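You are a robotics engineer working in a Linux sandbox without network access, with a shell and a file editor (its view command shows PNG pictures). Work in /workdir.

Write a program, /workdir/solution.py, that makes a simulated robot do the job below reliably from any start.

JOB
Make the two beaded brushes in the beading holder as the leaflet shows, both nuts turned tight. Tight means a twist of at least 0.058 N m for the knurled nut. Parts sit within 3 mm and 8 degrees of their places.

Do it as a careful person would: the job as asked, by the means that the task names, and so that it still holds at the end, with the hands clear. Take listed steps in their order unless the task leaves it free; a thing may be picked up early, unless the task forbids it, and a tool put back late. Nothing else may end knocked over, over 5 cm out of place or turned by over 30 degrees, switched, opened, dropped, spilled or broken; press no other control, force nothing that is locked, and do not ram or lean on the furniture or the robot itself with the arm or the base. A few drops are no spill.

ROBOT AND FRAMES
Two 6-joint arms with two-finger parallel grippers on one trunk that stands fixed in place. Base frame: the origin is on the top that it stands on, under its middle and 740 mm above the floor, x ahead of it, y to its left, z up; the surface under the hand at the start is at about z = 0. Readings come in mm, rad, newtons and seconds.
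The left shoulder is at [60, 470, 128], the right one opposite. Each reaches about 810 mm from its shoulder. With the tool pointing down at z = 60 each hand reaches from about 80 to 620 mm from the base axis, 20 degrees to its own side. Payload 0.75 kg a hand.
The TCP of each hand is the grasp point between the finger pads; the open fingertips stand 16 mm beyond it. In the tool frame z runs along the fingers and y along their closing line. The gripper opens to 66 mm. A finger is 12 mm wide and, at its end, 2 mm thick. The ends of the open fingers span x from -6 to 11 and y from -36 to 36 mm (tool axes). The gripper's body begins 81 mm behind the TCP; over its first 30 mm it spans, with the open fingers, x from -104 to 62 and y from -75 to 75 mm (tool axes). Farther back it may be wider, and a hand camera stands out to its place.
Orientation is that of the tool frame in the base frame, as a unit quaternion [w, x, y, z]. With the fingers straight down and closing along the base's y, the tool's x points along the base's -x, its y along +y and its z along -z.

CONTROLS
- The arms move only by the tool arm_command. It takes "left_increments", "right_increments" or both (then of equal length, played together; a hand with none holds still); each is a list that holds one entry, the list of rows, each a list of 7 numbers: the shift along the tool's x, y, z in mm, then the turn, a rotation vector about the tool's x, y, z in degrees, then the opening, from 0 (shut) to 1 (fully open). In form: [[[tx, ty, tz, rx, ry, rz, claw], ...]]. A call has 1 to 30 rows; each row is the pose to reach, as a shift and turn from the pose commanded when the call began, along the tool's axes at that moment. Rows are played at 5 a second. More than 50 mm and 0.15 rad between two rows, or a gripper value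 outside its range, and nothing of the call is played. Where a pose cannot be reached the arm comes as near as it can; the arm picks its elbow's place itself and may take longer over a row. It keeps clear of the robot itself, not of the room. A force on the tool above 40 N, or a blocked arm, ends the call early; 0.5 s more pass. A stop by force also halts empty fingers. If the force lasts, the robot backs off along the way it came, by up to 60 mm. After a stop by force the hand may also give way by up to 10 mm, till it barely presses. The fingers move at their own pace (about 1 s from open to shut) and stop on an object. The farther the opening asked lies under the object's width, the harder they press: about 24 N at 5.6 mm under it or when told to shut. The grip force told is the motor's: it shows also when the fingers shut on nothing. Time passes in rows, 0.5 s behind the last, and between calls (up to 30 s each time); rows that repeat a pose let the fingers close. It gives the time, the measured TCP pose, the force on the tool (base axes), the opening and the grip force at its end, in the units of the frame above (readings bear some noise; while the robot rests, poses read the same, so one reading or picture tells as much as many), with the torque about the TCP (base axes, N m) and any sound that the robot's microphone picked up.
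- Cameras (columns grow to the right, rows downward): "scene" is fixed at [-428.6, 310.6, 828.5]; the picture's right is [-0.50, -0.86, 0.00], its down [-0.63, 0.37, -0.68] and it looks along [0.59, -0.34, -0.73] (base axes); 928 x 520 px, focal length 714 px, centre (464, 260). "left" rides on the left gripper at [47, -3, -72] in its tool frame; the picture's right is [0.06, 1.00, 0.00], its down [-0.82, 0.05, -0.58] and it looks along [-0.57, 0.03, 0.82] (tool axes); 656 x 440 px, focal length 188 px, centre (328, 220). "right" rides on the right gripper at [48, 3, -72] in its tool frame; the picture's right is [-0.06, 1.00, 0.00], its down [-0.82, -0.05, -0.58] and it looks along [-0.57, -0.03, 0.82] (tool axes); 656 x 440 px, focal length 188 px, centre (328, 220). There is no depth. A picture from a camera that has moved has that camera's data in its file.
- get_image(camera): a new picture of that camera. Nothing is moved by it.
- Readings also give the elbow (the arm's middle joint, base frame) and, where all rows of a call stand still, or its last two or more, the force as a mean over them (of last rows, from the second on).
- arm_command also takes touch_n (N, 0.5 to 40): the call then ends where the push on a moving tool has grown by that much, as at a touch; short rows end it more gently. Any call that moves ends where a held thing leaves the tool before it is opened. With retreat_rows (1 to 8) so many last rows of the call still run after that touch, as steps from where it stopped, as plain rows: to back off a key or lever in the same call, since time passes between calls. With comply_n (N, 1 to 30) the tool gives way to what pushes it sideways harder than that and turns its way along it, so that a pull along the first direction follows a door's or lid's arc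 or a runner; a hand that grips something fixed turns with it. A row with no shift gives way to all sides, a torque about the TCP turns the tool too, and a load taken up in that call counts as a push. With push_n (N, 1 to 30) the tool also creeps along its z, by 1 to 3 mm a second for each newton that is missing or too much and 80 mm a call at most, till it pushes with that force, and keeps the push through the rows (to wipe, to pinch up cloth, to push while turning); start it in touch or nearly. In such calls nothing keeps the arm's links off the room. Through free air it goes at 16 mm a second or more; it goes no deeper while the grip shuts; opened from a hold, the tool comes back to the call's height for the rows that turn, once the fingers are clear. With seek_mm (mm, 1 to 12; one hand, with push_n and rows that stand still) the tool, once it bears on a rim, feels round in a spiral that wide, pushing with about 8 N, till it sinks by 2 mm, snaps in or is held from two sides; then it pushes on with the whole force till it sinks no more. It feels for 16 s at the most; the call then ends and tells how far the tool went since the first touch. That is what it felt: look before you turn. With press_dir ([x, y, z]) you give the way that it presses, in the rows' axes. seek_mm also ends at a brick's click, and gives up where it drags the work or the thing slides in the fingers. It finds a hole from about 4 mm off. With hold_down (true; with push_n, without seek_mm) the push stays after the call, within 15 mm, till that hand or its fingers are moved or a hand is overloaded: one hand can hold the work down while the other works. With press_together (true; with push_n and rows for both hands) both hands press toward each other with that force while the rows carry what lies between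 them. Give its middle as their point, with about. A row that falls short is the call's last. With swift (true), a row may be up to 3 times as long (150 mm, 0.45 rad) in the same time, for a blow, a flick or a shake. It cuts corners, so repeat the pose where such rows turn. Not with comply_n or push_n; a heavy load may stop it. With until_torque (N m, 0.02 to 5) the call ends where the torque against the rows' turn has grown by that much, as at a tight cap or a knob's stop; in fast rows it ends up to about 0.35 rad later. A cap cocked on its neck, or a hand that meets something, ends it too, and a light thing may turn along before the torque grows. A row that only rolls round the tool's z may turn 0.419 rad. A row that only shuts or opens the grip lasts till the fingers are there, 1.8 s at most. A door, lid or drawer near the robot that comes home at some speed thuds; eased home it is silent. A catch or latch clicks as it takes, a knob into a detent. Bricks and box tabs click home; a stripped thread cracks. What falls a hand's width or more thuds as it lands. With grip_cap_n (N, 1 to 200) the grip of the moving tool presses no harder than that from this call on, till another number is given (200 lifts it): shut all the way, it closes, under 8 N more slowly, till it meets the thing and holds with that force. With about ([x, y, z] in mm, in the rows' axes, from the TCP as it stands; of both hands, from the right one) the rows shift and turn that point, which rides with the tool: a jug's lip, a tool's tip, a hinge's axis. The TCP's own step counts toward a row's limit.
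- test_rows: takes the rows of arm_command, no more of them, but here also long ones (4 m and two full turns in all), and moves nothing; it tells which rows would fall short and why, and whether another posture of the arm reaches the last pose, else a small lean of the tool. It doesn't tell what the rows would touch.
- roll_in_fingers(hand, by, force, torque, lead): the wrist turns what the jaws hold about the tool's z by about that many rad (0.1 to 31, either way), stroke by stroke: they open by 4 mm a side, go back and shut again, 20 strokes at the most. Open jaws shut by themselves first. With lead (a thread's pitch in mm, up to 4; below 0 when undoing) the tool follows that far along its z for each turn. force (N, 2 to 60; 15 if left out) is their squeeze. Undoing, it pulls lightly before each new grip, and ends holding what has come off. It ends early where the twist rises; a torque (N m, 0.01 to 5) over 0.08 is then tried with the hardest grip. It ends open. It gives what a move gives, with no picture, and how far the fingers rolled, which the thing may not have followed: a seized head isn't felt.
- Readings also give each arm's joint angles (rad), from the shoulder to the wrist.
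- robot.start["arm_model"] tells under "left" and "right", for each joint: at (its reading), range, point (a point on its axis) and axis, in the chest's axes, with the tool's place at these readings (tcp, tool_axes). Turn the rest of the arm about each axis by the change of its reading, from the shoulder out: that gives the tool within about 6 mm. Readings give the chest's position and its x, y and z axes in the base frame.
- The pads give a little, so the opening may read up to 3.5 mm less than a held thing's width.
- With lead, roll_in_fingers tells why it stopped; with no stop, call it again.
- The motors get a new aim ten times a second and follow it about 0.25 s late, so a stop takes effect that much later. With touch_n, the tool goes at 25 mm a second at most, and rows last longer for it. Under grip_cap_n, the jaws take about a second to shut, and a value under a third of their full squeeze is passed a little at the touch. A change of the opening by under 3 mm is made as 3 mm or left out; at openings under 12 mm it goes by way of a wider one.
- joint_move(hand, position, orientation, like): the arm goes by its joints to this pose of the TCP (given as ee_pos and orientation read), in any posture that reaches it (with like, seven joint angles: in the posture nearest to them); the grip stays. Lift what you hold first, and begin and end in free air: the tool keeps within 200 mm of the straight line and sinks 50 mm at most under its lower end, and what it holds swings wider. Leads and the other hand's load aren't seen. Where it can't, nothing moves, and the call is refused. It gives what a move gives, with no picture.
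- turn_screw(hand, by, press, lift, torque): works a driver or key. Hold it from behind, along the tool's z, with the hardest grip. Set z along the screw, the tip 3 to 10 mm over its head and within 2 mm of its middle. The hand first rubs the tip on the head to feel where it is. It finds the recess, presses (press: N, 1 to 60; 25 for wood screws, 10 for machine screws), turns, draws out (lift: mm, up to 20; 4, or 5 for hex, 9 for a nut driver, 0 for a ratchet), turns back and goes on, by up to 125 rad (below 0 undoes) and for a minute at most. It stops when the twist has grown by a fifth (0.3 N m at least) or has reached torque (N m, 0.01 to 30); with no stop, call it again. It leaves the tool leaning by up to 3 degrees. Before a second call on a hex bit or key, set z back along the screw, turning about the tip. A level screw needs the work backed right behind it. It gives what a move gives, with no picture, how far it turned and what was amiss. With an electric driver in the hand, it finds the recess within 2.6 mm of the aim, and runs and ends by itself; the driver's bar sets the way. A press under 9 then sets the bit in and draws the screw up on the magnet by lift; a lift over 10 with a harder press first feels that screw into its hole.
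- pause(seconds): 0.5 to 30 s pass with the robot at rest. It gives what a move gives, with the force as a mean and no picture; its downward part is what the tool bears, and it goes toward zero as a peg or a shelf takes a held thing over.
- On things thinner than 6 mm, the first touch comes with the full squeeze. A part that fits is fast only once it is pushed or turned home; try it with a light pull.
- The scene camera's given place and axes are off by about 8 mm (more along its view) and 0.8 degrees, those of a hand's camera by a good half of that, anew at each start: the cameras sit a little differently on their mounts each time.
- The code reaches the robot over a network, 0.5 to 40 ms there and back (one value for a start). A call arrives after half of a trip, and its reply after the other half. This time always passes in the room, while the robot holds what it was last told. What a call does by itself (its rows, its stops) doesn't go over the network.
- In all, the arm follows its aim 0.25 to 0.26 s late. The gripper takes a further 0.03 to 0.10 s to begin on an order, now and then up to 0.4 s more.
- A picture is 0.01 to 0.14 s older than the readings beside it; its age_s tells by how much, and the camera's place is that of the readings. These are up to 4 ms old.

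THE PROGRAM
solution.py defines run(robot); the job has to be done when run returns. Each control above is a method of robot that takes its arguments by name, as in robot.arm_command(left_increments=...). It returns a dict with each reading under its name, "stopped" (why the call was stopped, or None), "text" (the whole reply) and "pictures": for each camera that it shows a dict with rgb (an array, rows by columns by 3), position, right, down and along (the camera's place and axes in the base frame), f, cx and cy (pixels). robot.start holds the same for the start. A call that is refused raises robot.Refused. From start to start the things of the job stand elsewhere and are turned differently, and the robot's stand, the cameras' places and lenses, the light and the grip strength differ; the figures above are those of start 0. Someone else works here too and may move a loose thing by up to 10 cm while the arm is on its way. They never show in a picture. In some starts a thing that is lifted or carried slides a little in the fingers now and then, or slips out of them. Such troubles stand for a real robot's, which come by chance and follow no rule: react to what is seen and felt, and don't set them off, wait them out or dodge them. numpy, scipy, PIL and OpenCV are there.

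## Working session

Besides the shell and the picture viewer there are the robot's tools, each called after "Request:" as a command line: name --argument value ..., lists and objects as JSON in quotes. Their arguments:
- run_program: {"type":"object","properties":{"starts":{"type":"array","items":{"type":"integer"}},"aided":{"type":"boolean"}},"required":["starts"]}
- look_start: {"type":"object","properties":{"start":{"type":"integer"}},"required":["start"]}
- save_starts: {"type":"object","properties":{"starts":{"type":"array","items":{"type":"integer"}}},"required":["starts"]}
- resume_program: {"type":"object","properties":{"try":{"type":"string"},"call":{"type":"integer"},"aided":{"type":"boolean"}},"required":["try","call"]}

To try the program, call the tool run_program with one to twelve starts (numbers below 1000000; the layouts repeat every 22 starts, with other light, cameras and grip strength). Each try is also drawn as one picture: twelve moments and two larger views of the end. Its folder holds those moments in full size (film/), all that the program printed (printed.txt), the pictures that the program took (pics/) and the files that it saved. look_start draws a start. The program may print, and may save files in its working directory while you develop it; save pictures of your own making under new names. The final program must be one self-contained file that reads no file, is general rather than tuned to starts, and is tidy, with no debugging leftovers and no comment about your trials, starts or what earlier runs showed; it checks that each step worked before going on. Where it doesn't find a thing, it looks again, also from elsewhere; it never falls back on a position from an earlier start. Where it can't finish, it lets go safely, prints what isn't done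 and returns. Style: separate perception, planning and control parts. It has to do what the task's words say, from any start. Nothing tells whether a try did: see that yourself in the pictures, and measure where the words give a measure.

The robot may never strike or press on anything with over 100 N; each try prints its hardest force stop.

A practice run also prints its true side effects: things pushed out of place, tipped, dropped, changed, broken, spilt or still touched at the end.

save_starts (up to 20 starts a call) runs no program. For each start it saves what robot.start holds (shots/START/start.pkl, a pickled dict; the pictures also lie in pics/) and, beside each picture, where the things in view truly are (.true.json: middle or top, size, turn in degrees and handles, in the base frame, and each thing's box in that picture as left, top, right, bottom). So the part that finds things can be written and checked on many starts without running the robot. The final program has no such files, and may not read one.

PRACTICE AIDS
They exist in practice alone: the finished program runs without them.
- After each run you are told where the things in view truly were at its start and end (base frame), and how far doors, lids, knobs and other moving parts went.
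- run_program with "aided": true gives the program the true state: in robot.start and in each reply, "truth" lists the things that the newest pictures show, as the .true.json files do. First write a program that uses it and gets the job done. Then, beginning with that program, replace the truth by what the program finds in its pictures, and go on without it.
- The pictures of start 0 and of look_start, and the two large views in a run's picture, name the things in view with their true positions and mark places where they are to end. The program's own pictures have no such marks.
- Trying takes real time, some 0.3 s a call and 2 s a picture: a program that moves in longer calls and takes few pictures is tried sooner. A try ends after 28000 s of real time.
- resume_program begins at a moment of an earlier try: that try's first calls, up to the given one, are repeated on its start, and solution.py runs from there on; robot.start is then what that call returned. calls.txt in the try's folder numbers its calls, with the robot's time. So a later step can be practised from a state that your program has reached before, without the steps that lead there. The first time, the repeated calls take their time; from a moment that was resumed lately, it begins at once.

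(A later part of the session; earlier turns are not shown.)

```bash
cd /workdir; cat src/66_nut.py src/68_job.py; cat e8.py; cat devhook.py
```

```text
# ======================================================================================================
# JOB: turning what is on a rod
# ======================================================================================================

STROKE = 5.5


class Screwing:
    """Runs a nut down its rod stroke by stroke and tightens it."""
    AIMED_TWIST = 1.8 * TIGHT_TWIST
    FINE_STEP = 0.08

    def __init__(self, bench, side, level):
        self.bench = bench
        self.arm, self.centre = bench.planner.screwing_arm(side, level)
        self.arm = bench.arms[self.arm]

    def tool_at(self, wrist):
        """The upright tool round the nut, with the wrist at an angle."""
        posture = self.arm.chain.solve(self.centre)
        posture[5] = self.arm.chain.mirror * wrist
        return self.arm.chain.tool(posture)

    def regrip(self, wrist):
        arm = self.arm
        arm.grip(NUT.width + RELEASE_ROOM + 2)
        arm.restore_aim()
        arm.roll(wrist - arm.wrist)
        arm.settle(self.tool_at(wrist), 0.7, 1.2)
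        if not NUT.width - 4 < arm.grip(0.0) < NUT.width + 2:
            raise Trouble("the fingers don't find the nut")

    def friction(self):
        """The twist that the wrist reads when it turns freely."""
        readings = []
        for _ in range(8):
            self.arm.roll(self.FINE_STEP)
            readings.append(self.arm.twist())
        return np.mean(readings[1:])

    def run_down(self):
        """One stroke; tells whether it met resistance."""
        self.regrip(-STROKE / 2)
        try:
            self.arm.roll(STROKE, 0.25, until_torque=0.04)
        except Interrupted:
            return True
        return False

    def tighten(self, friction):
        """Turns on in small steps; tells whether the twist has got to its aim."""
        self.regrip(-1.0)
        twists = []
        for _ in range(22):
            self.arm.roll(self.FINE_STEP)
            twists.append(self.arm.twist() - friction)
            if len(twists) > 2 and np.mean(twists[-3:]) > self.AIMED_TWIST:
                return True
        return False

    def run(self):
        arm, above = self.arm, shift(z=HOVER)
        arm.opening = NUT.width + RELEASE_ROOM + 2
        self.bench.go(arm, arm.chain.solve(above @ self.tool_at(0.0)))
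        friction = self.friction()
        arm.glide(self.tool_at(arm.wrist), 0.3)
        try:
            for _ in range(12):
                if self.run_down() and self.tighten(friction):
                    arm.roll(-SOCKET_PLAY - self.AIMED_TWIST / WRIST_STIFFNESS, 0.1)
                    return
            raise Trouble("the nut doesn't get tight")
        finally:
            arm.grip(NUT.width + RELEASE_ROOM + 2)
            arm.glide(above @ arm.tool)
# ======================================================================================================
# JOB: the leaflet's steps
# ======================================================================================================

class Job:
    ATTEMPTS = 10

    def __init__(self, robot):
        self.bench, self.finder = Bench(robot), None
        self.to_do = list(STEPS)

    @property
    def layout(self):
        return self.bench.layout

    def run(self):
        self.prepare()
        self.build()

    def prepare(self):
        self.finder = Finder(self.bench, self.bench.survey())
        self.clear_round_holder()

    def build(self):
        while self.to_do:
            self.do_step(*self.to_do[0])
            self.to_do.pop(0)

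    def clear_round_holder(self):
        """Moves the parts to a roomier place that the rods would hem in."""
        while self.finder.search(radius=140):
            pass
        steps = {RECIPE[side][level]: (side, level) for side, level in STEPS if level}
        for seen in list(self.layout.stock.things):
            if seen.kind in steps and seen in self.layout.stock.things and self.bench.planner.is_hemmed_in(seen):
                thing = self.finder.inspect(seen)
                if thing and thing.kind in steps and self.bench.planner.is_hemmed_in(thing):
                    self.move(thing, self.bench.planner.relay(thing, *steps[thing.kind], self.finder.coverage.shown), None)

    def move(self, thing, transfer, step):
        """Carries out a transfer; tells whether the thing may have got to its seat."""
        if transfer is None:
            self.layout.stock.forget(thing)
            return False
        handling, side = Handling(self.bench, self.finder, thing, transfer), transfer.target.side
        try:
            handling.take()
            if side:
                handling.mount(*step)
            else:
                handling.set_down()
            return side is not None
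        except Trouble as trouble:
            print(f"Trouble with the {thing.kind.name}: {trouble}")
            was_taken, spot = handling.origin is not None, place(handling.arm.tool)
            was_lost = isinstance(trouble, Lost) or (was_taken and not handling.is_holding)
            if was_lost:
                self.finder.miss(spot)
            else:
                self.bench.planner.shunned.append(transfer.take)
            handling.back_off()
            return was_taken and was_lost and side is not None and length((spot - place(self.layout.seat(*step)))[:2]) < 40

    def do_step(self, side, level):
        kind, self.bench.planner.shunned = RECIPE[side][level], []
        for _ in range(self.ATTEMPTS):
            thing = self.finder.locate(kind)
            if self.move(thing, self.bench.planner.next_move(thing, side, level, self.finder.coverage.shown), (side, level)):
                arm = min(self.bench.arms.values(), key=self.bench.is_parked)
                self.layout.levels[side] = level + 1
                match = self.finder.mounted(side, level, arm.look())
                if match:
                    if kind.shape is NUT:
                        Screwing(self.bench, side, level).run()
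                    return
                self.layout.levels[side] = max(level, 1)
                self.finder.miss(place(self.layout.seat(side, level)))
        raise Trouble(f"the {kind.name} can't be brought to its place")

    def finish(self):
        for arm in sorted(self.bench.arms.values(), key=self.bench.is_parked):
            self.bench.park(arm)


def run(robot):
    job = Job(robot)
    try:
        job.run()
        job.finish()
        print("Both brushes are made.")
    except (Trouble, robot.Refused) as trouble:
        print(f"Giving up: {trouble}.")
        print("Not done: " + ", ".join(f"{RECIPE[side][level].name} ({side})" for side, level in job.to_do))
def show(T): return f'{place(T).round(1)} yaw {heading(-axis_of(T,0))/DEG:.0f} slant {180-slant(axis_of(T,2))/DEG:.0f}'
def g6(a,b): return (gap(a,b)*[1,1,1,57.3,57.3,57.3]).round(1)
def cur():
    for c in _D.calls[::-1]:
        if c[0]=='get_image' : return c[2].get('truth') or []
    return []
def tru(kind,p,far=60):
    c=carry(p,[UP*8.5*(kind.shape is BRUSH)])[0]; T=[t for t in cur() if t['name'] in KINDS and length(c-t['centre'])<far]
    if not T: return 'no truth'
    t=min(T,key=lambda t:length(c-t['centre'])+8*(t['name']!=kind.name))
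    return ('' if t['name']==kind.name else 'WRONG '+t['name'])+f" true-est {(t['centre']-c).round(1)} yaw {t['yaw']:.0f}/{heading(axis_of(p,0))/DEG:.0f} tilt {t['tilt']}/{slant(axis_of(p,2))/DEG:.0f}"
def ms(m): return 'None' if m is None else f'{m.kind.name} {place(m.pose).round(1)} o {m.outline:.2f} b {m.bore:.2f} {tru(m.kind,m.pose)}'
G=globals()
def _insp(r,f,t):
    note('inspect',thing=t,result=copy(r)); log('inspect',t.kind.name,place(t.pose).round(),'->',r and f'{r.kind.name} {place(r.pose).round(1)} q {r.quality:.2f} {tru(r.kind,r.pose)}')
_wrap(Finder,'inspect',_insp)
_wrap(Finder,'search',lambda r,f,radius=0: log('search',r,f.focus.round(),f.coverage.seen.mean().round(2)))
_wrap(Finder,'__init__',lambda r,f,*a: log('stock',[(t.kind.name,place(t.pose).round().tolist(),round(float(t.quality),2)) for t in f.stock.things]))
def _again(r,v,k,p,fl): note('again',thing=k,pose=p,floor=fl,match=r); log('again',ms(r),r and g6(p,r.pose))
_wrap(G,'find_again',_again)
def _held(r,v,k,g):
    a=_D.arm; note('held',thing=k,guess=g,match=r,tool=a.tool); log('held',g6(shift(*place(g)),r.pose@inverse(g)@shift(*place(g))),f'o {r.outline:.2f} b {r.bore:.2f} w',a.width,'blind:',tru(k,a.tool@g))
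_wrap(G,'fit_held',_held)
_wrap(Arm,'look',lambda r,a:setattr(_D,'arm',a))
def _mounted(r,v,k,p): note('mounted',thing=k,pose=p,match=r); log('mounted',ms(r),'share',tint_share([v],k,p,2*(k.shape is BRUSH)).round(2),tru(k,p))
_wrap(G,'find_mounted',_mounted)
_wrap(Handling,'__init__',lambda r,h,b,f,t,tr: log('==',t.kind.name,tr.hand,f'cost {tr.cost:.0f}',tr.target.side,'take',show(tr.take),'put',show(tr.put)))
_wrap(Arm,'grip',lambda r,a,o,**k: log('grip',round(o,1),r) if o==0 else None)
def _glide(r,a,goal,speed=.4,learn=True,**k):
    if not learn: log('  glide',place(goal)[2].round(1),'miss',a.miss(goal).round(1))
_wrap(Arm,'glide',_glide)
def _roll(r,a,ang,per_row=.4,**k):
    if abs(ang)>.1: log('  roll',round(ang,2),'wrist',a.wrist.round(2),'twist',a.twist().round(2))
    else: _D.tw.append(round(float(a.twist()),2))
_D.tw=[]
_wrap(Arm,'roll',_roll)
def _tw(r,*a): log('twists',r,_D.tw); _D.tw=[]
_wrap(Screwing,'friction',_tw); _wrap(Screwing,'tighten',_tw)
def _scr(r,s):
    s.arm.look()
    job=_D.job; side=job.to_do[0][0]; lv=[k.shape for k in RECIPE[side]].index(CUBE); vs=[]
    for sl in (35,50,60):
        v=job.finder.look_at(place(job.layout.seat(side,lv)),115,sl*DEG,vs[-1:])
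        if v: vs.append(v); note('cubeview',side=side,station=job.layout.station)
    log('after screwing',[(t['name'][:6],t['centre'],t['yaw']) for t in cur() if t['name'] in KINDS and t['centre'][2]>60])
_wrap(Screwing,'run',_scr)
_wrap(Job,'prepare',lambda r,j: checkpoint(j,'prep'))
_old_step=Job.do_step
def _step(j,side,level):
    _D.job=j; checkpoint(j,f'{side}{level}'); _old_step(j,side,level)
Job.do_step=_step
def print(*a): log('PRINT',*a); _print(*a)
def dev_main(robot):
    if 'RESUME' not in G: return _real_run(robot)
    job=restore(RESUME); job.build(); job.finish()


# ---------------------------------------------------------------- dev only
import pickle, time, sys, traceback, io
np.set_printoptions(precision=2, suppress=True, linewidth=190)
_LOG = open('log.txt', 'w'); _print = print
def log(*a):
    _print(f'[{_D.n} {_D.clock:.0f}s]', *a, file=_LOG, flush=True)
class _Dev:
    n = 0; clock = 0; calls = []; notes = []; truth = {}
_D = _Dev()
class _Proxy:
    def __init__(s, r):
        s._r = r; s.start = r.start; s.Refused = r.Refused
        _D.calls.append(('start', None, s._slim(r.start)))
    def _slim(s, o):
        o = dict(o)
        if 'pictures' in o: o['pictures'] = {c: {k: v for k, v in p.items() if k != 'rgb'} for c, p in o['pictures'].items()}
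        for t in o.get('truth') or []: _D.truth[t['name']] = t
        return o
    def __getattr__(s, name):
        if name.startswith('_'): raise AttributeError(name)
        def f(**k):
            _D.n += 1
            o = getattr(s._r, name)(**k)
            _D.calls.append((name, k, s._slim(o))); _D.clock = o.get('clock', _D.clock)
            if o.get('stopped'): log('STOPPED', name, o['stopped'])
            if name not in ('get_image', 'test_rows'):
                for l in o['text'].split('\n'):
                    if not l.startswith(('left_', 'right_', 'chest', 'clock', 'left joints allow', 'right joints allow', 'truth', 'stops so far', 'stopped in')) and l.strip(): log('TEXT', name, l[:300])
            return o
        return f
class _P(pickle.Pickler):
    def persistent_id(s, o):
        if isinstance(o, _Proxy): return ('robot',)
        if isinstance(o, Kind): return ('kind', o.name)
        if isinstance(o, Shape): return ('class', next(k for k in ('ROUND','DISC','BARREL','CUBE','NUT','BRUSH') if globals()[k] is o))
        if isinstance(o, type) and globals().get(o.__name__) is o and o.__module__ == __name__: return ('class', o.__name__)
    def reducer_override(s, o):
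        if isinstance(o, View): return View, (o.rgb, o.focal, o.centre, o.pose, o.table)
        return NotImplemented
class _U(pickle.Unpickler):
    def persistent_load(s, p): return _D.proxy if p[0] == 'robot' else KINDS[p[1]] if p[0] == 'kind' else globals()[p[1]]
def dump(o, f):
    with open(f, 'wb') as h: _P(h).dump(o)
def note(kind, **k):
    _D.notes.append(dict(kind=kind, n=_D.n, **k))
def checkpoint(job, name):
    dump((job, _D.n), f'ck_{name}.pkl'); log('CHECKPOINT', name, 'call', _D.n)
def restore(path):
    job, _D.n = _U(open(path, 'rb')).load(); return job
def _wrap(cls, name, after):
    f = cls[name] if isinstance(cls, dict) else getattr(cls, name)
    def g(*a, **k):
        r = f(*a, **k); after(r, *a, **k); return r
    if isinstance(cls, dict): cls[name] = g
    else: setattr(cls, name, g)
_wrap(Arm, 'look', lambda v, a: note('view', hand=a.name, read=a.read.copy(), pose=v.pose, table=v.table, width=a.width, tool=a.tool))
_wrap(Arm, 'follow', lambda r, a, P, learn=True, **k: note('follow', hand=a.name, read=a.read.copy(), aim=a.aim.copy(), way=a.way.copy(), known=a.aim_is_known, learn=learn, rows=len(P), err=P[-1] - a.joints, miss=a.miss(a.chain.tool(P[-1])), weight=a.chain.weight(a.read)))
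_real_run = globals().get('run')
def run(robot):
    _D.proxy = _Proxy(robot); t = time.time()
    try:
        dev_main(_D.proxy)
    except BaseException:
        traceback.print_exc(file=_LOG); _LOG.flush(); _print(traceback.format_exc()[-200:])
    finally:
        dump((_D.calls, _D.notes), 'log.pkl'); _print(f'calls {_D.n} clock {_D.clock:.0f} real {time.time() - t:.0f}')
```

```bash
cd /workdir; cat src/30_vision.py src/34_parts.py
```

```text
# ======================================================================================================
# PERCEPTION: pictures
# ======================================================================================================

def picture_pose(picture):
    """The camera's pose as the picture tells it: x to the right, y down, z along the view."""
    pose = shift(*picture["position"])
    pose[:3, :3] = Rotation.from_matrix(np.stack([picture[k] for k in ("right", "down", "along")], 1)).as_matrix()
    return pose


def chroma(rgb):
    """The logarithms of red and of blue over green; shade leaves them nearly as they are."""
    logs = np.log(rgb + 8.0)
    return logs[..., ::2] - logs[..., 1:2]


class Colours:
    """Colours that are scaled so that the table in full light is (100, 100, 100)."""

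    def __init__(self, values):
        self.values, self.tint, self.light = values, chroma(values), values.mean(axis=-1)
        self.hue, self.strength = heading(self.tint) / DEG, length(self.tint)

    def are(self, name):
        """Whether they have one of the TINTS, or the table's own."""
        if name == "table":
            return (length((self.tint - (0.01, -0.02)) / (0.08, 0.13)) < 1) & (self.light > 30) & (self.light < 145)
        (low, high), (least, most) = TINTS[name]
        return (((self.hue - low) % 360 < high - low) & (self.strength > least) & (self.strength < most)
                & (self.light > (48 if name == "pale" else 24)))

    @cached_property
    def backdrop(self):
        return self.are("table") | self.are("wood")

    @cached_property
    def black(self):
        """The robot's own colour."""
        return (self.light < 24) | ((self.light < 38) & ~self.backdrop & (self.strength < 0.27))


def table_colour(rgb, seed=None):
    """The colour of the table, which is the greenest of the large areas, in this camera's cast."""
    pixels = cv2.blur(rgb, (3, 3))[::3, ::3].reshape(-1, 3).astype(np.float32)
    pixels = pixels[pixels.mean(axis=1) > 60]
    tints = chroma(pixels)
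    if seed is None:
        low, high = np.percentile(tints[:, 0], (2, 8))
        seed = np.median(pixels[(tints[:, 0] >= low) & (tints[:, 0] <= high)], axis=0)
    for _ in range(4):
        near = length((tints - chroma(seed)) / (0.05, 0.09)) < 1
        if near.sum() > 600:
            seed = np.median(pixels[near], axis=0)
    return seed


@dataclass
class View:
    """A picture with its camera. Colours are judged against the table's."""
    rgb: np.ndarray
    focal: float
    centre: np.ndarray
    pose: np.ndarray
    table: np.ndarray

    @classmethod
    def of(cls, picture, pose, table=None):
        centre = np.array([picture["cx"], picture["cy"]]) - 0.5
        return cls(picture["rgb"], picture["f"], centre, pose, table_colour(picture["rgb"], table))

    @cached_property
    def colour(self):
        return cv2.GaussianBlur(self.rgb.astype(np.float32), (0, 0), 0.6) * np.float32(100 / self.table)

    @cached_property
    def colours(self):
        return Colours(cv2.GaussianBlur(self.colour, (0, 0), 0.7))

    @property
    def eye(self):
        return place(self.pose)

    def seen_from(self, frame):
        """The same picture with its camera's pose given in another frame."""
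        view = copy(self)
        view.pose = inverse(frame) @ self.pose
        return view

    def project(self, points, pose=None):
        """Pixels of points in the base frame; NaN for those behind the camera."""
        local = carry(inverse(self.pose if pose is None else pose), points)
        depth = np.where(local[..., 2:] > 5, local[..., 2:], np.nan)
        return local[..., :2] / depth * self.focal + self.centre

    def rays(self, pixels):
        flat = (np.asarray(pixels) - self.centre) / self.focal
        return unit(np.concatenate([flat, np.ones_like(flat[..., :1])], axis=-1) @ self.pose[:3, :3].T)

    def at_height(self, pixels, z):
        """Where the pixels' rays meet a level plane."""
        rays = self.rays(pixels)
        return self.eye + rays * ((z - self.eye[Z]) / rays[..., Z])[..., None]

    def shows(self, pixels, border=0):
        return np.all((pixels >= border) & (pixels <= np.array(self.rgb.shape[1::-1]) - 1 - border), axis=-1)


def sample(image, pixels):
    """The image's values at these pixels, and zero outside it."""
    pixels = np.nan_to_num(pixels, nan=-9.0).clip(-9, 9999).astype(np.float32)
    rows = pixels.reshape(-1, pixels.shape[-2], 2)
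    values = cv2.remap(np.asarray(image, np.float32), rows, None, cv2.INTER_LINEAR)
    return values.reshape(pixels.shape[:-1] + image.shape[2:])


EDGE_STEP = 0.5


def profiles(view, pixels, normals, reach):
    """Colours along lines across an outline: the offsets, and for each offset the colour a little
    inside it, just inside it, just outside it and a little outside it."""
    offsets = np.arange(-reach - 2, reach + 2.01, EDGE_STEP)
    colours = sample(view.colour, pixels[:, None] + offsets[:, None] * normals[:, None])
    return offsets[4:-4], (colours[:, :-8], colours[:, 3:-5], colours[:, 5:-3], colours[:, 8:])


def best_edges(offsets, strength, allowed, least):
    """On each line, the offset of the strongest allowed edge, nearer ones being preferred, or NaN."""
    before, here, after = strength[:, :-2], strength[:, 1:-1], strength[:, 2:]
    peaks = allowed[:, 1:-1] & (here >= before) & (here >= after) & (here > least)
    best = np.argmax(peaks * here * np.exp(-0.5 * (offsets[1:-1] / offsets[-1]) ** 2), axis=1)
    pick = np.arange(len(best)), best
    bend = np.minimum(before[pick] - 2 * here[pick] + after[pick], -1e-6)
    return np.where(peaks[pick], offsets[1:-1][best] + 0.5 * EDGE_STEP * (before[pick] - after[pick]) / bend, np.nan)


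def robust_fit(residuals, values, prior, scale, rounds=4):
    """Values near zero (prior: their inverse covariance) that make most residuals small.
    Gives them, the residuals, and the normal equations of the residuals alone."""
    for _ in range(rounds):
        errors, jacobian = map(np.nan_to_num, slopes(residuals, values))
        weighted = jacobian.T / (scale ** 2 + errors ** 2)
        information, pull = weighted @ jacobian, weighted @ (jacobian @ values - errors)
        values = np.linalg.solve(information + prior, pull)
    return values, residuals(values[None])[0], (information, pull)
# ======================================================================================================
# PERCEPTION: fitting shapes to pictures
# ======================================================================================================

class Silhouette:
    """The convex outline of one piece of a shape in a picture."""

    def __init__(self, corners, pixels, tint, depth):
        hull = cv2.convexHull(pixels.astype(np.float32), returnPoints=False)[:, 0]
        loop = np.r_[hull, hull[0]]
        sides = np.diff(pixels[loop], axis=0)
        self.loop, self.tint, self.depth = corners[loop], tint, depth
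        self.normals = unit(sides)[:, ::-1] * (1, -1)
        self.limits = np.sum(self.normals * pixels[hull], axis=1)
        self.run = np.r_[0, np.cumsum(length(sides))]

    def marks(self):
        """Points spread evenly along it, in the shape's frame, with the outward normals in the picture."""
        count = int(np.clip(self.run[-1] / 2, 24, 70))
        along = (np.arange(count) + 0.5) / count * self.run[-1]
        points = np.stack([np.interp(along, self.run, column) for column in self.loop.T], axis=-1)
        return points, self.normals[np.searchsorted(self.run, along) - 1]

    def covers(self, pixels):
        return (pixels @ self.normals.T - self.limits).max(axis=1) < 1


def outline(view, kind, pose):
    """For each piece of a thing: its tint, the points of its outline that no nearer piece hides and no
    like piece surrounds, their pixels, and their normals."""
    eye, silhouettes = place(inverse(pose) @ view.pose), []
    for corners, tint in zip(kind.shape.pieces, kind.tints):
        pixels = view.project(carry(pose, corners))
        if not np.isnan(pixels).any():
            depth = np.abs(corners[:, Z].mean() - eye[Z]) - np.ptp(corners[:, Z]) / 2
            silhouettes.append(Silhouette(corners, pixels, tint, depth))
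    for own in silhouettes:
        points, normals = own.marks()
        pixels = view.project(carry(pose, points))
        free = view.shows(pixels, 3)
        for other in silhouettes:
            if other is not own and (other.depth < own.depth or other.tint == own.tint):
                free &= ~other.covers(pixels + normals)
        if free.any():
            yield own.tint, points[free], pixels[free], normals[free]


def contrast(first, second):
    """How much two colours differ; tint counts more than shade."""
    change = first - second
    along = np.sum(change * unit(first + second), axis=-1)
    return np.sqrt((0.3 * along) ** 2 + np.maximum(np.sum(change ** 2, axis=-1) - along ** 2, 0))


def outline_edges(view, tint, pixels, normals, reach):
    """Offsets from an outline to the edges at which a thing stands out from the table or the wood, or
    else at which its tint ends; and which of the outline's points are not lost to the black robot."""
    offsets, (inner, before, after, outer) = profiles(view, pixels, normals, reach)
    inner, outer, strength = Colours(inner), Colours(outer), contrast(before, after)
    stands_out = (length(inner.tint - outer.tint) > 0.07) | (inner.light > 1.25 * outer.light)
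    on_backdrop = best_edges(offsets, strength, stands_out & outer.backdrop & (inner.light > 20), 2.0)
    on_clutter = best_edges(offsets, strength, inner.are(tint) & ~outer.are(tint) & ~outer.black, 3.0)
    open_to_view = ~outer.black[:, len(offsets) // 2]
    return np.where(open_to_view, np.where(np.isnan(on_backdrop), on_clutter, on_backdrop), np.nan), open_to_view


def find_bore(view, pixel, radius, reach):
    """The darkest spot of a bore's size near a pixel, and how dark it is against its surround (0 to 1)."""
    steps = np.arange(-np.ceil(reach + 2.5 * radius), np.ceil(reach + 2.5 * radius) + 0.1, 0.5)
    offsets = grid(steps, steps).reshape(len(steps), len(steps), 2)
    light = sample(view.colour, pixel + offsets).max(axis=-1)
    size = 2 * int(2.4 * radius) + 1
    closed = cv2.morphologyEx(light, cv2.MORPH_CLOSE, cv2.getStructuringElement(cv2.MORPH_ELLIPSE, (size + 6, size + 6)))
    depth = 1 - (light + 5) / (closed + 5)
    smooth = cv2.GaussianBlur(depth, (0, 0), radius) * (length(offsets) <= reach)
    peak = np.unravel_index(np.argmax(smooth), smooth.shape)
    middle = offsets[peak]
    for _ in range(3):
        weights = np.clip(depth / (smooth[peak] + 1e-6) - 0.35, 0, 0.4) * (length(offsets - middle) < 1.5 * radius) + 1e-9
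        middle = np.tensordot(weights, offsets, 2) / weights.sum()
    return pixel + middle, float(smooth[peak])


@dataclass
class End:
    """The end of a part that faces a camera, and the darkest spot that the picture shows near it."""
    view: View
    point: np.ndarray
    has_bore: bool
    pixel: np.ndarray
    darkness: float

    @classmethod
    def seen(cls, view, shape, pose, reach):
        facing = axis_of(pose, Z) @ unit(view.eye - place(pose))
        point = np.sign(facing) * (shape.height / 2 - BORE_MOUTH_DEPTH) * UP
        pixel = view.project(carry(pose, [point]))[0]
        if shape is BRUSH or abs(facing) < 0.45 or not view.shows(pixel):
            return None
        radius = BORE_RADIUS * view.focal / length(place(pose) - view.eye)
        return cls(view, point, np.sign(facing) in shape.mouths, *find_bore(view, pixel, radius, reach))

    def miss(self, pose):
        return self.view.project(carry(pose, [self.point]))[..., 0, :] - self.pixel

    def support(self, pose):
        dark = np.clip((self.darkness - 0.25) / 0.2, -1, 1)
        return (dark if length(self.miss(pose)) < 2 else -1.0) if self.has_bore else -dark


def displaced(pose, steps):
    """A pose shifted, and turned about its own middle, along the axes of the frame it is given in."""
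    return shift(*place(pose)) @ nudge(steps) @ shift(*-place(pose)) @ pose


@dataclass
class Match:
    """How a kind of thing fits the pictures: its pose, the share of its outline that lies on edges, and
    the support for its bore being where the pose has it, from -1 to 1."""
    kind: Kind
    pose: np.ndarray
    outline: float = 0.0
    bore: float = 0.0

    @property
    def score(self):
        return self.outline + 0.3 * self.bore


def fit_shape(views, kind, pose, spread, floor=None, reaches=(6, 3, 2)):
    """Moves a thing until it fits the pictures. Spread tells how far the pose may be off; a thing that
    rests on a floor keeps in touch with that height."""
    values, prior, shape = np.zeros(6), np.diag(np.array(spread, float) ** -2), kind.shape
    for reach in reaches:
        current, edges, open_count = displaced(pose, values), [], 0
        for view in views:
            for tint, points, pixels, normals in outline(view, kind, current):
                found, open_to_view = outline_edges(view, tint, pixels, normals, reach)
                good, open_count = np.isfinite(found), open_count + open_to_view.sum()
                edges.append((view, points[good], (pixels + found[:, None] * normals)[good], normals[good]))
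        edge_count = sum(len(edge[1]) for edge in edges)
        if edge_count < 4:
            return Match(kind, pose)
        ends = [end for end in (End.seen(view, shape, current, reach + 1) for view in views) if end]

        def residuals(steps):
            poses = displaced(pose, steps)
            rows = [np.sum((view.project(carry(poses, points)) - pixels) * normals, axis=-1)
                    for view, points, pixels, normals in edges]
            rows += [np.tile(end.miss(poses), 5) for end in ends if end.has_bore and end.darkness > 0.3]
            if floor is not None:
                rows.append(np.tile((place(poses)[:, Z] - shape.reach_down(poses) - floor)[:, None], 30))
            return np.concatenate(rows, axis=-1)

        values, errors, _ = robust_fit(residuals, values, prior, 0.3 * reach, rounds=3)
    pose = displaced(pose, values)
    on_edges = np.exp(-0.5 * (errors[:edge_count] / 0.7) ** 2).sum()
    return Match(kind, pose, on_edges / (open_count + 4), sum(end.support(pose) for end in ends) / max(len(ends), 1))


def inner_points(corners):
    """Points well inside a piece."""
    middle = corners.mean(axis=0)
    return middle + (corners[::max(len(corners) // 24, 1)] - middle) * 0.7


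def tint_share(views, kind, poses, piece=0):
    """How much of a piece of a thing shows its tint where these poses have it."""
    points = carry(poses, inner_points(kind.shape.pieces[piece]))
    colours = [Colours(sample(view.colour, view.project(points))) for view in views]
    shown = sum(each.are(kind.tints[piece]).sum(axis=-1) for each in colours)
    return shown / (sum((~each.black).sum(axis=-1) for each in colours) + 3)


# ======================================================================================================
# PERCEPTION: telling loose things apart
# ======================================================================================================

def is_upright(kind, pose):
    """Whether a part stands ready to go onto a rod."""
    return max(-mouth * pose[Z, Z] for mouth in kind.shape.mouths or (0,)) > np.cos(6 * DEG)


def standing_turns(shape):
    if shape is NUT:
        return turn(Y, np.array([0, np.pi]))
    return turn(Z, np.arange(0, 90, 22.5) * DEG if shape is CUBE else np.zeros(1))


def lying_turns(shape):
    return turn(Z, np.arange(0, 360 if shape is NUT else 180, 22.5) * DEG) @ turn(Y, np.pi / 2)


def leaning_turns(shape):
    return turn(Z, np.arange(0, 360, 45) * DEG) @ turn(Y, 30 * DEG)


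def refit(views, kind, pose, floor):
    """Fits a thing anew that is known to lie about so. Only what leans on something may change its slant."""
    shape, slanting = kind.shape, 3 * DEG < np.arcsin(min(abs(pose[Z, Z]), 1)) < 87 * DEG
    if shape is BRUSH:
        return fit_shape(views, kind, pose, (5, 5, 0.3, 0.004, 0.004, 0.1), None, (8, 5, 3, 2))
    spin = 0.3 if shape is CUBE or abs(pose[Z, Z]) < 0.99 else 0.001
    if slanting:
        return fit_shape(views, kind, pose, (5, 5, 3, 0.3, 0.3, spin))
    return fit_shape(views, kind, pose, (5, 5, 1, 0.003, 0.003, spin), floor)


def golden_support(views, match):
    """How far the colour inside a golden part speaks for its kind: the yellow bead is plain and vivid."""
    if match.kind.tint != "golden":
        return 0.0
    inside = carry(match.pose, inner_points(match.kind.shape.corners))
    tints = chroma(np.vstack([sample(view.colour, view.project(inside)) for view in views]))
    yellowness = (-np.median(tints.sum(axis=1)) - 0.45) / 0.1
    return 0.1 * np.clip(yellowness, -1, 1) * (1 if match.kind.shape is BARREL else -1)


def identify_part(views, tint, spot, floor):
    """The match that explains best what lies at a place: standing, lying or, with several views, leaning."""
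    kinds = [kind for kind in KINDS.values() if kind.tint == tint and kind.shape is not BRUSH]
    stances = [(standing_turns, 0, 0.06), (lying_turns, 0, 0.0)] + [(leaning_turns, 2, -0.12)] * (len(views) > 1)
    ranked = []
    for turns_of, raised, favour in stances:
        for kind in kinds:
            for pose in kind.shape.resting(turns_of(kind.shape), spot[X], spot[Y], floor + raised):
                match = refit(views, kind, pose, floor)
                upside_down = match.pose[Z, Z] < -0.9
                ranked.append((match.score + golden_support(views, match) + favour - 0.2 * upside_down, match))
        best = max(ranked, key=lambda entry: entry[0])[1]
        if best.outline > 0.5 and best.bore > 0.5 and (best.kind.shape is not NUT or turns_of is lying_turns):
            break
    return best


def identify_brush(views, kind, spot, floor, cradles):
    """The best match of a brush whose bristles are at a place, in a cradle or lying on the floor."""
    turns = turn(Z, np.arange(0, 360, 8) * DEG) @ BRUSH_LYING
    ferrules = spot - BRISTLES_MIDDLE * axis_of(turns, Z)
    poses = np.concatenate([cradles, BRUSH.resting(turns, ferrules[:, X], ferrules[:, Y], floor)])
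    shares = np.minimum(tint_share(views, kind, poses, 0), 1.5 * tint_share(views, kind, poses, 1))
    shares[:len(cradles)] *= 1.3 * (length(carry(cradles, [BRISTLES_MIDDLE * UP])[:, 0] - spot) < 45)
    matches = {i: refit(views, kind, poses[i], floor) for i in np.argsort(-shares)[:3] if shares[i] > 0.3}
    best = max(matches, key=lambda i: matches[i].outline + 0.15 * (i < len(cradles)), default=None)
    return matches.get(best, Match(kind, poses[0]))


def is_certain(match, view_count):
    """Whether a match needs no further view: standing beads show at once, all else takes more."""
    if match is None or match.outline < 0.45:
        return False
    if match.kind.shape is BRUSH:
        return True
    return is_upright(match.kind, match.pose) and match.bore > 0.3 and view_count > (match.kind.shape is NUT)


def find_again(view, kind, pose, floor):
    """The match of a thing that should lie as it did; None if it doesn't."""
    match = refit([view], kind, pose, floor)
    return match if match.outline > 0.3 and tint_share([view], kind, match.pose) > 0.15 else None


def fit_held(view, kind, guess):
    spread = (3, 1, 3, 0.02, 0.1, 0.02) if kind.shape is BRUSH else (3, 0.4, 3, 0.01, 0.1, 0.01)
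    return fit_shape([view], kind, guess, spread, None, (8, 5, 3, 2))


def find_held(view, kind, guess):
    """The pose of a held thing, which may slide and pivot between the fingers; all is in the tool frame."""
    fit_held(view, kind, guess)
    return guess


def find_mounted(view, kind, pose):
    """The match of a part at its seat; None if it isn't there."""
    if not view.shows(view.project([place(pose)])[0], 25):
        return None
    return fit_shape([view], kind, pose, (1, 1, 1, 0.003, 0.003, 0.2))
```

```bash
cd /workdir; cat src/42_grasps.py src/44_planner.py src/38_layout.py
```

```text
# ======================================================================================================
# PLANNING: grasps
# ======================================================================================================

HOVER = 42.0
FINGER_ROOM = 14.0
RELEASE_ROOM = 9.0
ROD_GRIP = 23.0


def load_balls(shape, held):
    """A held thing as balls in the tool frame."""
    if shape is BRUSH:
        own = np.vstack([balls(0, (-5, 5), np.arange(-52, 0, 11), 8), balls(0, 0, np.arange(10, ROD_TIP, 9), 3)])
    else:
        own = balls(0, 0, 0, min(shape.width, shape.height) / 2)
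    return np.c_[carry(held, own[:, :3]), own[:, 3]]


def spins(shape):
    """Turns about its own axis that leave a shape as it is."""
    return turn(Z, np.arange(0, 360, {CUBE: 90, BRUSH: 180}.get(shape, 15)) * DEG)


def equivalents(shape, pose):
    """All frames that describe a thing as it lies."""
    if shape not in (CUBE, BRUSH) and abs(pose[Z, Z]) < 0.99:
        pose = pointing(place(pose), axis_of(pose, Z))
    frames = pose @ spins(shape)
    return np.concatenate([frames, frames @ turn(Y, np.pi)]) if len(shape.mouths) == 2 else frames


@dataclass
class Grasps:
    """Ways to take a thing: frames on it, poses of such a frame in the tool frame, and a cost for each
    pair of a hold and a frame."""
    frames: np.ndarray
    holds: np.ndarray
    costs: np.ndarray

    @property
    def takes(self):
        return self.frames @ inverse(self.holds)[:, None]


def part_hold(half_height, tilt, roll=0.0, along=FINGERTIP[X]):
    """The pose of an upright part in the tool frame, with the fingertips clear of what it stands on."""
    past_middle = (half_height - 1.8 - 5 * np.abs(np.sin(tilt)) - 16 * np.abs(np.sin(roll))) / np.cos(tilt)
    return shift(along, 0, FINGERTIP[Z] - np.clip(past_middle, 1.5, 6)) @ turn(X, roll) @ turn(Y, tilt - np.pi)


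NUT_HOLD = part_hold(NUT.height / 2, 0.0, along=0.0)


def exact_grasps(shape, pose, for_screwing=False):
    """Grasps in which the fingers lie along the thing, so that it can be turned over or fitted. A brush is
    held by its rod, best with the camera on the side of its head."""
    frames = equivalents(shape, pose)
    if shape is BRUSH:
        tilts, rolls = grid((-62, -55, -48, -41, -34, 34, 41, 48, 55, 62), (0, 4, -4, 10, -10, 17, -17, 24, -24)).T
        holds = shift(FINGERTIP[X], 0, 9) @ turn(Y, tilts * DEG - np.pi) @ shift(z=-ROD_GRIP) @ turn(Z, rolls * DEG)
        costs = np.abs(np.abs(tilts) - 48) / 3 + 8 * (tilts < 0)
    elif for_screwing:
        holds, costs = NUT_HOLD[None], np.zeros(1)
    else:
        tilts = np.array((0, 6, -6, 12, -12, 22, -22, 32, -32, -37, 41, -41, -45, 49, -49, 53))
        holds, costs = part_hold(shape.height / 2, tilts * DEG), np.abs(tilts) / 2.5
    return Grasps(frames, holds, costs[:, None] + np.zeros(len(frames)))


def rough_grasps(shape, pose):
    """Grasps from any side, which only serve to fetch a part out of a cramped place."""
    frames = shift(*place(pose)) @ turn(Z, np.arange(0, 360, 7.5) * DEG)
    spans = np.ptp(carry(inverse(frames) @ pose, shape.corners)[..., Y], axis=-1)
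    tilts, rolls = grid((0, 5, -5, 10, -10, 17, -17, 25, -25, 35, -35, 45, -45), (0, 10, -10)).T
    costs = (8 + np.abs(tilts) / 5 + np.abs(rolls) / 2)[:, None] + 2.5 * (spans - spans.min())
    return Grasps(frames, part_hold(shape.reach_down(pose), tilts * DEG, rolls * DEG), costs)


def as_gripped(planned, measured):
    """The pose in which the shut fingers hold a thing that lies so between the open ones: they centre
    it, and square it as planned, but leave its pitch."""
    pitch = gap(inverse(planned), inverse(measured))[3 + Y]
    return shift(measured[X, 3], planned[Y, 3], measured[Z, 3]) @ turn(Y, -pitch) @ shift(*-place(planned)) @ planned


def crowding(space, tools, floor, lifts):
    """A cost for each pose of the tool that is reached straight from above, through the given heights
    over it: infinite where something is in the way, and small where there is room all round."""
    postures = np.array([space.chain.solve(shift(z=lift) @ tools) for lift in lifts])
    ease, lopsided = space.chain.ease(postures).min(axis=0), np.abs(axis_of(tools, Y)[..., Z])
    possible = (ease > 0) & (axis_of(tools, Z)[..., Z] < -0.42) & (lopsided < 0.42)
    possible &= np.ptp(np.nan_to_num(postures), axis=0).max(axis=-1) < 1.2
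    room = np.full(ease.shape, np.inf)
    for level in postures:
        if possible.any():
            body, tips = space.split_gaps(level[possible], floor)
            room[possible] = np.minimum(room[possible], body)
            possible[possible] = (body > 2.5) & (tips > 0)
    return np.where(possible, np.maximum(22 - room, 0) ** 2 / 9 + 25 * (np.maximum(0.3 - ease, 0) + lopsided), np.inf)


def take_costs(space, takes, floor):
    return crowding(space, takes, floor, (0, 14, HOVER))


@dataclass
class Target:
    """Where a thing is to go: its possible poses, the height that it then rests on, how far above that
    the straight way down begins, and the side whose socket it is, if any."""
    poses: np.ndarray
    floor: float
    descent: float
    side: str = None

    def puts(self, space, held):
        """The tool's poses on setting it down, with their costs."""
        tools = self.poses @ inverse(held)
        return tools, crowding(space, tools, self.floor, np.linspace(0, self.descent, 4))


@dataclass
class Transfer:
    """A way to move a thing: the hand, the thing's pose in the tool frame, the tool's poses on taking it
    and on setting it down, and the target."""
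    hand: str
    held: np.ndarray
    take: np.ndarray
    put: np.ndarray
    target: Target
    cost: float


def cheapest(transfers):
    return min(filter(None, transfers), key=lambda transfer: transfer.cost, default=None)


def plan_transfer(hand, taking, putting, pose, floor, grasps, target):
    """The cheapest transfer of a thing, or None. Taking and putting are the arm's spaces then; the
    target's poses are those of the grasps' frames."""
    takes, best = grasps.takes, None
    costs = grasps.costs + take_costs(taking, takes, floor)
    for k in np.argsort(costs.min(axis=1)):
        if costs[k].min() >= (best.cost if best else np.inf):
            break
        puts, put_costs = target.puts(putting, grasps.holds[k])
        wrist_turns = np.nan_to_num(taking.chain.solve(takes[k])[:, None, 5] - taking.chain.solve(puts)[:, 5])
        totals = costs[k][:, None] + put_costs + 0.6 * np.abs(wrist_turns)
        i, j = np.unravel_index(np.argmin(totals), totals.shape)
        if np.isfinite(totals[i, j]):
            own = replace(target, poses=target.poses @ inverse(grasps.frames[i]) @ pose)
            best = cheapest([best, Transfer(hand, inverse(takes[k, i]) @ pose, takes[k, i], puts[j], own, totals[i, j])])
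    return best
# ======================================================================================================
# PLANNING: where to look from, and which move to make
# ======================================================================================================

SIGHT_ORIGIN, SIGHT_LINE = np.array([47.0, 0.0, -72.0]), np.array([-0.163, 0.0, 0.987])
SIGHT_TURNS = grid(np.arange(0, 360, 20), np.arange(-40, 41, 10)) * DEG
YAWS = turn(Z, np.arange(0, 360, 15) * DEG)

# Costs: of a transfer that is still easy, of going by way of the table, and of a take that has failed.
EASY, RELAY, SHUNNED = 30.0, 25.0, 60.0


def ready_turns(shape):
    """The turns in which a thing lies ready to be brought to its seat."""
    return YAWS @ BRUSH_LYING if shape is BRUSH else YAWS


def table_target(shape, turns, spot):
    return Target(shape.resting(turns, spot[X], spot[Y], 0.0), 0.0, HOVER)


def parking(chain):
    """The posture in which an arm waits, out of the other's way."""
    return chain.solve(tool_down(chain.shoulder * (1, 1, 0) + (220, -20 * np.sign(chain.shoulder[Y]), 230), 0.0))


class Planner:
    """Plans for one arm at a time, with the other one parked."""

    def __init__(self, layout, chains):
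        self.layout, self.chains = layout, chains
        self.shunned = []

    def space(self, hand, opening, *but):
        other = next(chain for name, chain in self.chains.items() if name != hand)
        return Space(self.chains[hand], self.layout.solids(*but) + arm_solids(other, parking(other)), opening)

    def viewpoints(self, hand, opening, spot, distance, wanted_slant, earlier):
        """Postures that show a spot clear of the fingers, with costs; earlier eyes are to be avoided."""
        ranges = distance * np.array([1.0, 1.25, 1.6])[:, None]
        tools = (tool_down(spot, *SIGHT_TURNS.T)[:, None] @ shift(*-(SIGHT_ORIGIN + SIGHT_LINE * ranges).T)).reshape(-1, 4, 4)
        postures = self.chains[hand].solve(tools)
        eyes = carry(tools, [SIGHT_ORIGIN])[:, 0]
        usable = self.chains[hand].ease(postures) > 0.05
        usable[usable] = in_sight(eyes[usable], spot, self.layout.screens(), 4.0)
        postures, eyes = postures[usable], eyes[usable]
        if not usable.any():
            return postures, np.zeros(0)
        room, lines = self.space(hand, opening).clearance(postures), unit(eyes - spot)
        costs = (np.abs(slant(lines) - wanted_slant) / DEG + 70 * (length(eyes - spot) / distance - 1)
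                 + 1.5 * np.maximum(32 - room, 0) + 25 * ~in_sight(eyes, spot + 14 * lines, self.layout.screens(), 12.0))
        for eye in earlier:
            costs += 1.2 * np.maximum(60 - np.arccos(np.clip(lines @ unit(eye - spot), -1, 1)) / DEG, 0)
        return postures[room > 14], costs[room > 14]

    def transfer(self, thing, grasps, target):
        """The cheapest transfer by either arm, or None."""
        width, floor = thing.kind.shape.width, self.layout.floor(thing.middle)
        for take in self.shunned:
            apart = gap(take, grasps.takes)
            is_alike = (length(apart[..., :3]) < 20) & (length(apart[..., 3:]) < 20 * DEG)
            grasps = replace(grasps, costs=grasps.costs + SHUNNED * is_alike)
        return cheapest(
            plan_transfer(hand, self.space(hand, width + FINGER_ROOM, thing),
                          self.space(hand, width + RELEASE_ROOM, thing, target.side), thing.pose, floor, grasps, target)
            for hand in self.chains)

    def direct(self, thing, side, level):
        """The transfer that brings a thing to its seat, or None."""
        shape = thing.kind.shape
        if shape is BRUSH:
            floor, descent = HOLDER_TOP + COLLAR_TOP, HEAD_LENGTH + 20
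        elif is_upright(thing.kind, thing.pose):
            floor, descent = HOLDER_TOP + stack_height(side, level), ROD_TIP - stack_height(side, level) + 20
        else:
            return None
        target = Target(self.layout.seat(side, level) @ spins(shape), floor, descent, side)
        return self.transfer(thing, exact_grasps(shape, thing.pose, shape is NUT), target)

    def staging_spots(self, thing, near, cells, count=7):
        """Places among these cells on the bare table that have room all round, best first."""
        cells = cells[(cells[:, Z] < 10) & (cells[:, X] > -30)] * (1, 1, 0)
        low, high = (distances(self.layout.solids(thing), cells + z * UP).min(axis=1) for z in (10, 110))
        needed = 85 if thing.kind.shape is BRUSH else 40
        costs = (0.12 * length(cells - near) + 0.05 * length(cells - thing.middle)
                 + 0.6 * np.maximum(needed + 25 - low, 0) + 0.5 * np.maximum(115 - high, 0))
        costs[low < needed] = np.inf
        spots = []
        while len(spots) < count and np.isfinite(costs.min()):
            spots.append(cells[np.argmin(costs)])
            costs[length(cells - spots[-1]) < 65] = np.inf
        return spots

    def stagings(self, thing, spot):
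        """Transfers to a spot on the table, the most useful first: one that makes the thing ready for its
        seat, one that lays down a nut that stands on its head, and one that leaves a part as it is."""
        shape, grasps = thing.kind.shape, exact_grasps(thing.kind.shape, thing.pose)
        yield self.transfer(thing, grasps, table_target(shape, ready_turns(shape), spot))
        if shape is NUT and thing.pose[Z, Z] < -0.9:
            yield self.transfer(thing, grasps, table_target(shape, np.concatenate([YAWS @ turn(Y, k * np.pi / 2) for k in (1, -1)]), spot))
        if shape is not BRUSH:
            target = Target(shift(*spot[:2], shape.reach_down(thing.pose)) @ YAWS, 0.0, HOVER)
            yield self.transfer(thing, rough_grasps(shape, thing.pose), target)

    def relay(self, thing, side, level, cells):
        """The transfer to a place on the table from which a thing goes on best, or None. Its cost includes
        that of going on."""
        best = None
        for number, spot in enumerate(self.staging_spots(thing, place(self.layout.seat(side, level)), cells)):
            for transfer in filter(None, self.stagings(thing, spot)):
                if best is None or transfer.cost + RELAY < best.cost:
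                    best = cheapest([best, self.with_way_on(thing, transfer, side, level)])
                if transfer.cost < 1.5 * EASY:
                    break
            if best and best.cost < RELAY + EASY * (1 + number / 2):
                break
        return best

    def with_way_on(self, thing, transfer, side, level):
        """A transfer to the table, narrowed to the pose from which the thing goes on best."""
        shape = thing.kind.shape
        puts, costs = transfer.target.puts(self.space(transfer.hand, shape.width + RELEASE_ROOM, thing), transfer.held)
        others = Planner(replace(self.layout, stock=Stock([each for each in self.layout.stock.things if each is not thing])), self.chains)
        if is_upright(thing.kind, transfer.put @ transfer.held):
            onward = others.onward_cost(replace(thing, pose=transfer.put @ transfer.held), side, level)
            return replace(transfer, cost=transfer.cost + RELAY + onward)
        options = [replace(transfer, put=put, target=replace(transfer.target, poses=pose[None]), cost=(
            transfer.cost + cost - costs.min() + RELAY + others.onward_cost(replace(thing, pose=pose), side, level)))
            for put, pose, cost in list(zip(puts, transfer.target.poses, costs))[::2] if cost < costs.min() + 10]
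        return cheapest(options)

    def onward_cost(self, thing, side, level):
        """What it would cost to bring a thing to its seat, or first to stand it up."""
        shape = thing.kind.shape
        if shape is BRUSH or is_upright(thing.kind, thing.pose):
            extra, transfer = 0.0, self.direct(thing, side, level)
        else:
            extra, transfer = RELAY, self.transfer(thing, exact_grasps(shape, thing.pose), table_target(shape, YAWS, thing.middle))
        return extra + (transfer.cost if transfer else 5 * EASY)

    def next_move(self, thing, side, level, cells):
        """The best next move of a thing on its way to its seat, or None."""
        direct = self.direct(thing, side, level)
        return direct if direct and direct.cost < RELAY + EASY else cheapest([direct, self.relay(thing, side, level, cells)])

    def refuge(self, hand, kind, held, tool, cells):
        """A target on the table for a thing that is held and can't go on, in whatever way it may lie."""
        shape = kind.shape
        thing, space = Thing(kind, tool @ held, 0.0, 0.0), self.space(hand, shape.width + RELEASE_ROOM)
        for turns in (ready_turns(shape), YAWS @ turn(Y, np.pi) @ shift(*-place(held)) @ held):
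            for spot in self.staging_spots(thing, thing.middle, cells):
                target = table_target(shape, turns, spot)
                if np.isfinite(target.puts(space, held)[1].min()):
                    return target
        raise Trouble(f"there is no place to put the {kind.name} down")

    def screwing_arm(self, side, level):
        """The arm that is most at ease upright over a nut, and a pose of its tool round the nut."""
        tools = self.layout.seat(side, level) @ spins(NUT) @ inverse(NUT_HOLD)
        hand = max(self.chains, key=lambda name: self.chains[name].ease(self.chains[name].solve(tools)).max())
        return hand, tools[0]

    def is_hemmed_in(self, thing):
        """Whether a part is harder to take once the brushes stand beaded in the holder, and hard at that."""
        built = Planner(replace(self.layout, levels=dict.fromkeys(RECIPE, len(RECIPE["left"]))), self.chains)
        later = built.least_take_cost(thing)
        return later > EASY and not later < self.least_take_cost(thing) + 5

    def least_take_cost(self, thing):
        grasps, floor = exact_grasps(thing.kind.shape, thing.pose), self.layout.floor(thing.middle)
        spaces = [self.space(hand, thing.kind.shape.width + FINGER_ROOM, thing) for hand in self.chains]
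        return min(np.min(grasps.costs + take_costs(space, grasps.takes, floor)) for space in spaces)
# ======================================================================================================
# PERCEPTION: all that is known of the table
# ======================================================================================================

@dataclass
class Layout:
    """The station's pose, the leaflet's pose in the station's frame, the arms' shoulders, the loose things,
    and how many parts each socket has got."""
    station: np.ndarray
    leaflet: np.ndarray
    shoulders: list
    stock: Stock = field(default_factory=Stock)
    levels: dict = field(default_factory=lambda: dict.fromkeys(RECIPE, 0))

    def seat(self, side, level):
        return self.station @ seat(side, level)

    def floor(self, spot):
        return floor_under(self.station, spot)

    def furniture(self):
        feet = [solid.moved(shift(*shoulder[:2])) for shoulder in self.shoulders for solid in ARM_FOOT]
        station = [*WOODWORK, *FITTINGS, *(solid.moved(self.leaflet) for solid in LEAFLET)]
        return [solid.moved(self.station) for solid in station] + list(POST) + feet

    def stacks(self):
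        """What stands in the sockets; a rod is named after its side."""
        solids = []
        for side, level in self.levels.items():
            if level:
                solids += [cylinder("stack", (0, SOCKET_Y[side], HOLDER_TOP), (0, SOCKET_Y[side], HOLDER_TOP + height), radius)
                           for height, radius in ((COLLAR_TOP, 13.5), (stack_height(side, level), 11))]
                solids.append(cylinder(side, (0, SOCKET_Y[side], HOLDER_TOP), (0, SOCKET_Y[side], HOLDER_TOP + ROD_TIP), 2))
        return [solid.moved(self.station) for solid in solids]

    def screens(self):
        """The fixed things that hide what lies behind them."""
        return [solid for solid in self.furniture() + self.stacks() if solid.name not in ("pin", *RECIPE)]

    def solids(self, *but):
        """All obstacles, but for some loose things or the rods of some sides."""
        loose = [solid for thing in self.stock.things if thing not in but for solid in thing.solids]
        return self.furniture() + [solid for solid in self.stacks() if solid.name not in but] + loose


class Coverage:
    """Which places on the table the hands' cameras have shown from near by."""
    RANGE = 300.0

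    def __init__(self, layout):
        cells = grid(np.arange(-140, 481, 20), np.arange(-620, 621, 20), 9)
        cells[:, Z] += [layout.floor(cell) for cell in cells]
        self.cells = cells[distances(layout.screens(), cells).min(axis=1) > 7]
        self.seen, self.ever_seen = np.zeros((2, len(self.cells)), bool)

    def add(self, view, screens):
        pixels = view.project(self.cells)
        shown = view.shows(pixels, 12) & (length(self.cells - view.eye) < self.RANGE) & (view.rays(pixels)[:, Z] < -0.5)
        shown &= sample(view.colours.black, pixels) < 0.5
        shown[shown] = in_sight(view.eye, self.cells[shown], screens, 4.0)
        self.seen |= shown
        self.ever_seen |= shown

    @property
    def shown(self):
        return self.cells[self.ever_seen]

    def mark(self, spot, radius, seen):
        self.seen[length((self.cells - spot)[:, :2]) <= radius] = seen

    def next_spot(self, around, radius):
        """The unseen place near a spot that has most unseen ones round it; None if there is none."""
        apart = length((self.cells - around)[:, :2])
        wanted = ~self.seen & (apart < radius)
        if not wanted.any():
            return None
        cells, weights = self.cells[wanted], np.exp(-apart[wanted] / 110)
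        return cells[np.argmax(np.exp(-0.5 * (length(cells[:, None] - cells) / 60) ** 2) @ weights)]
```

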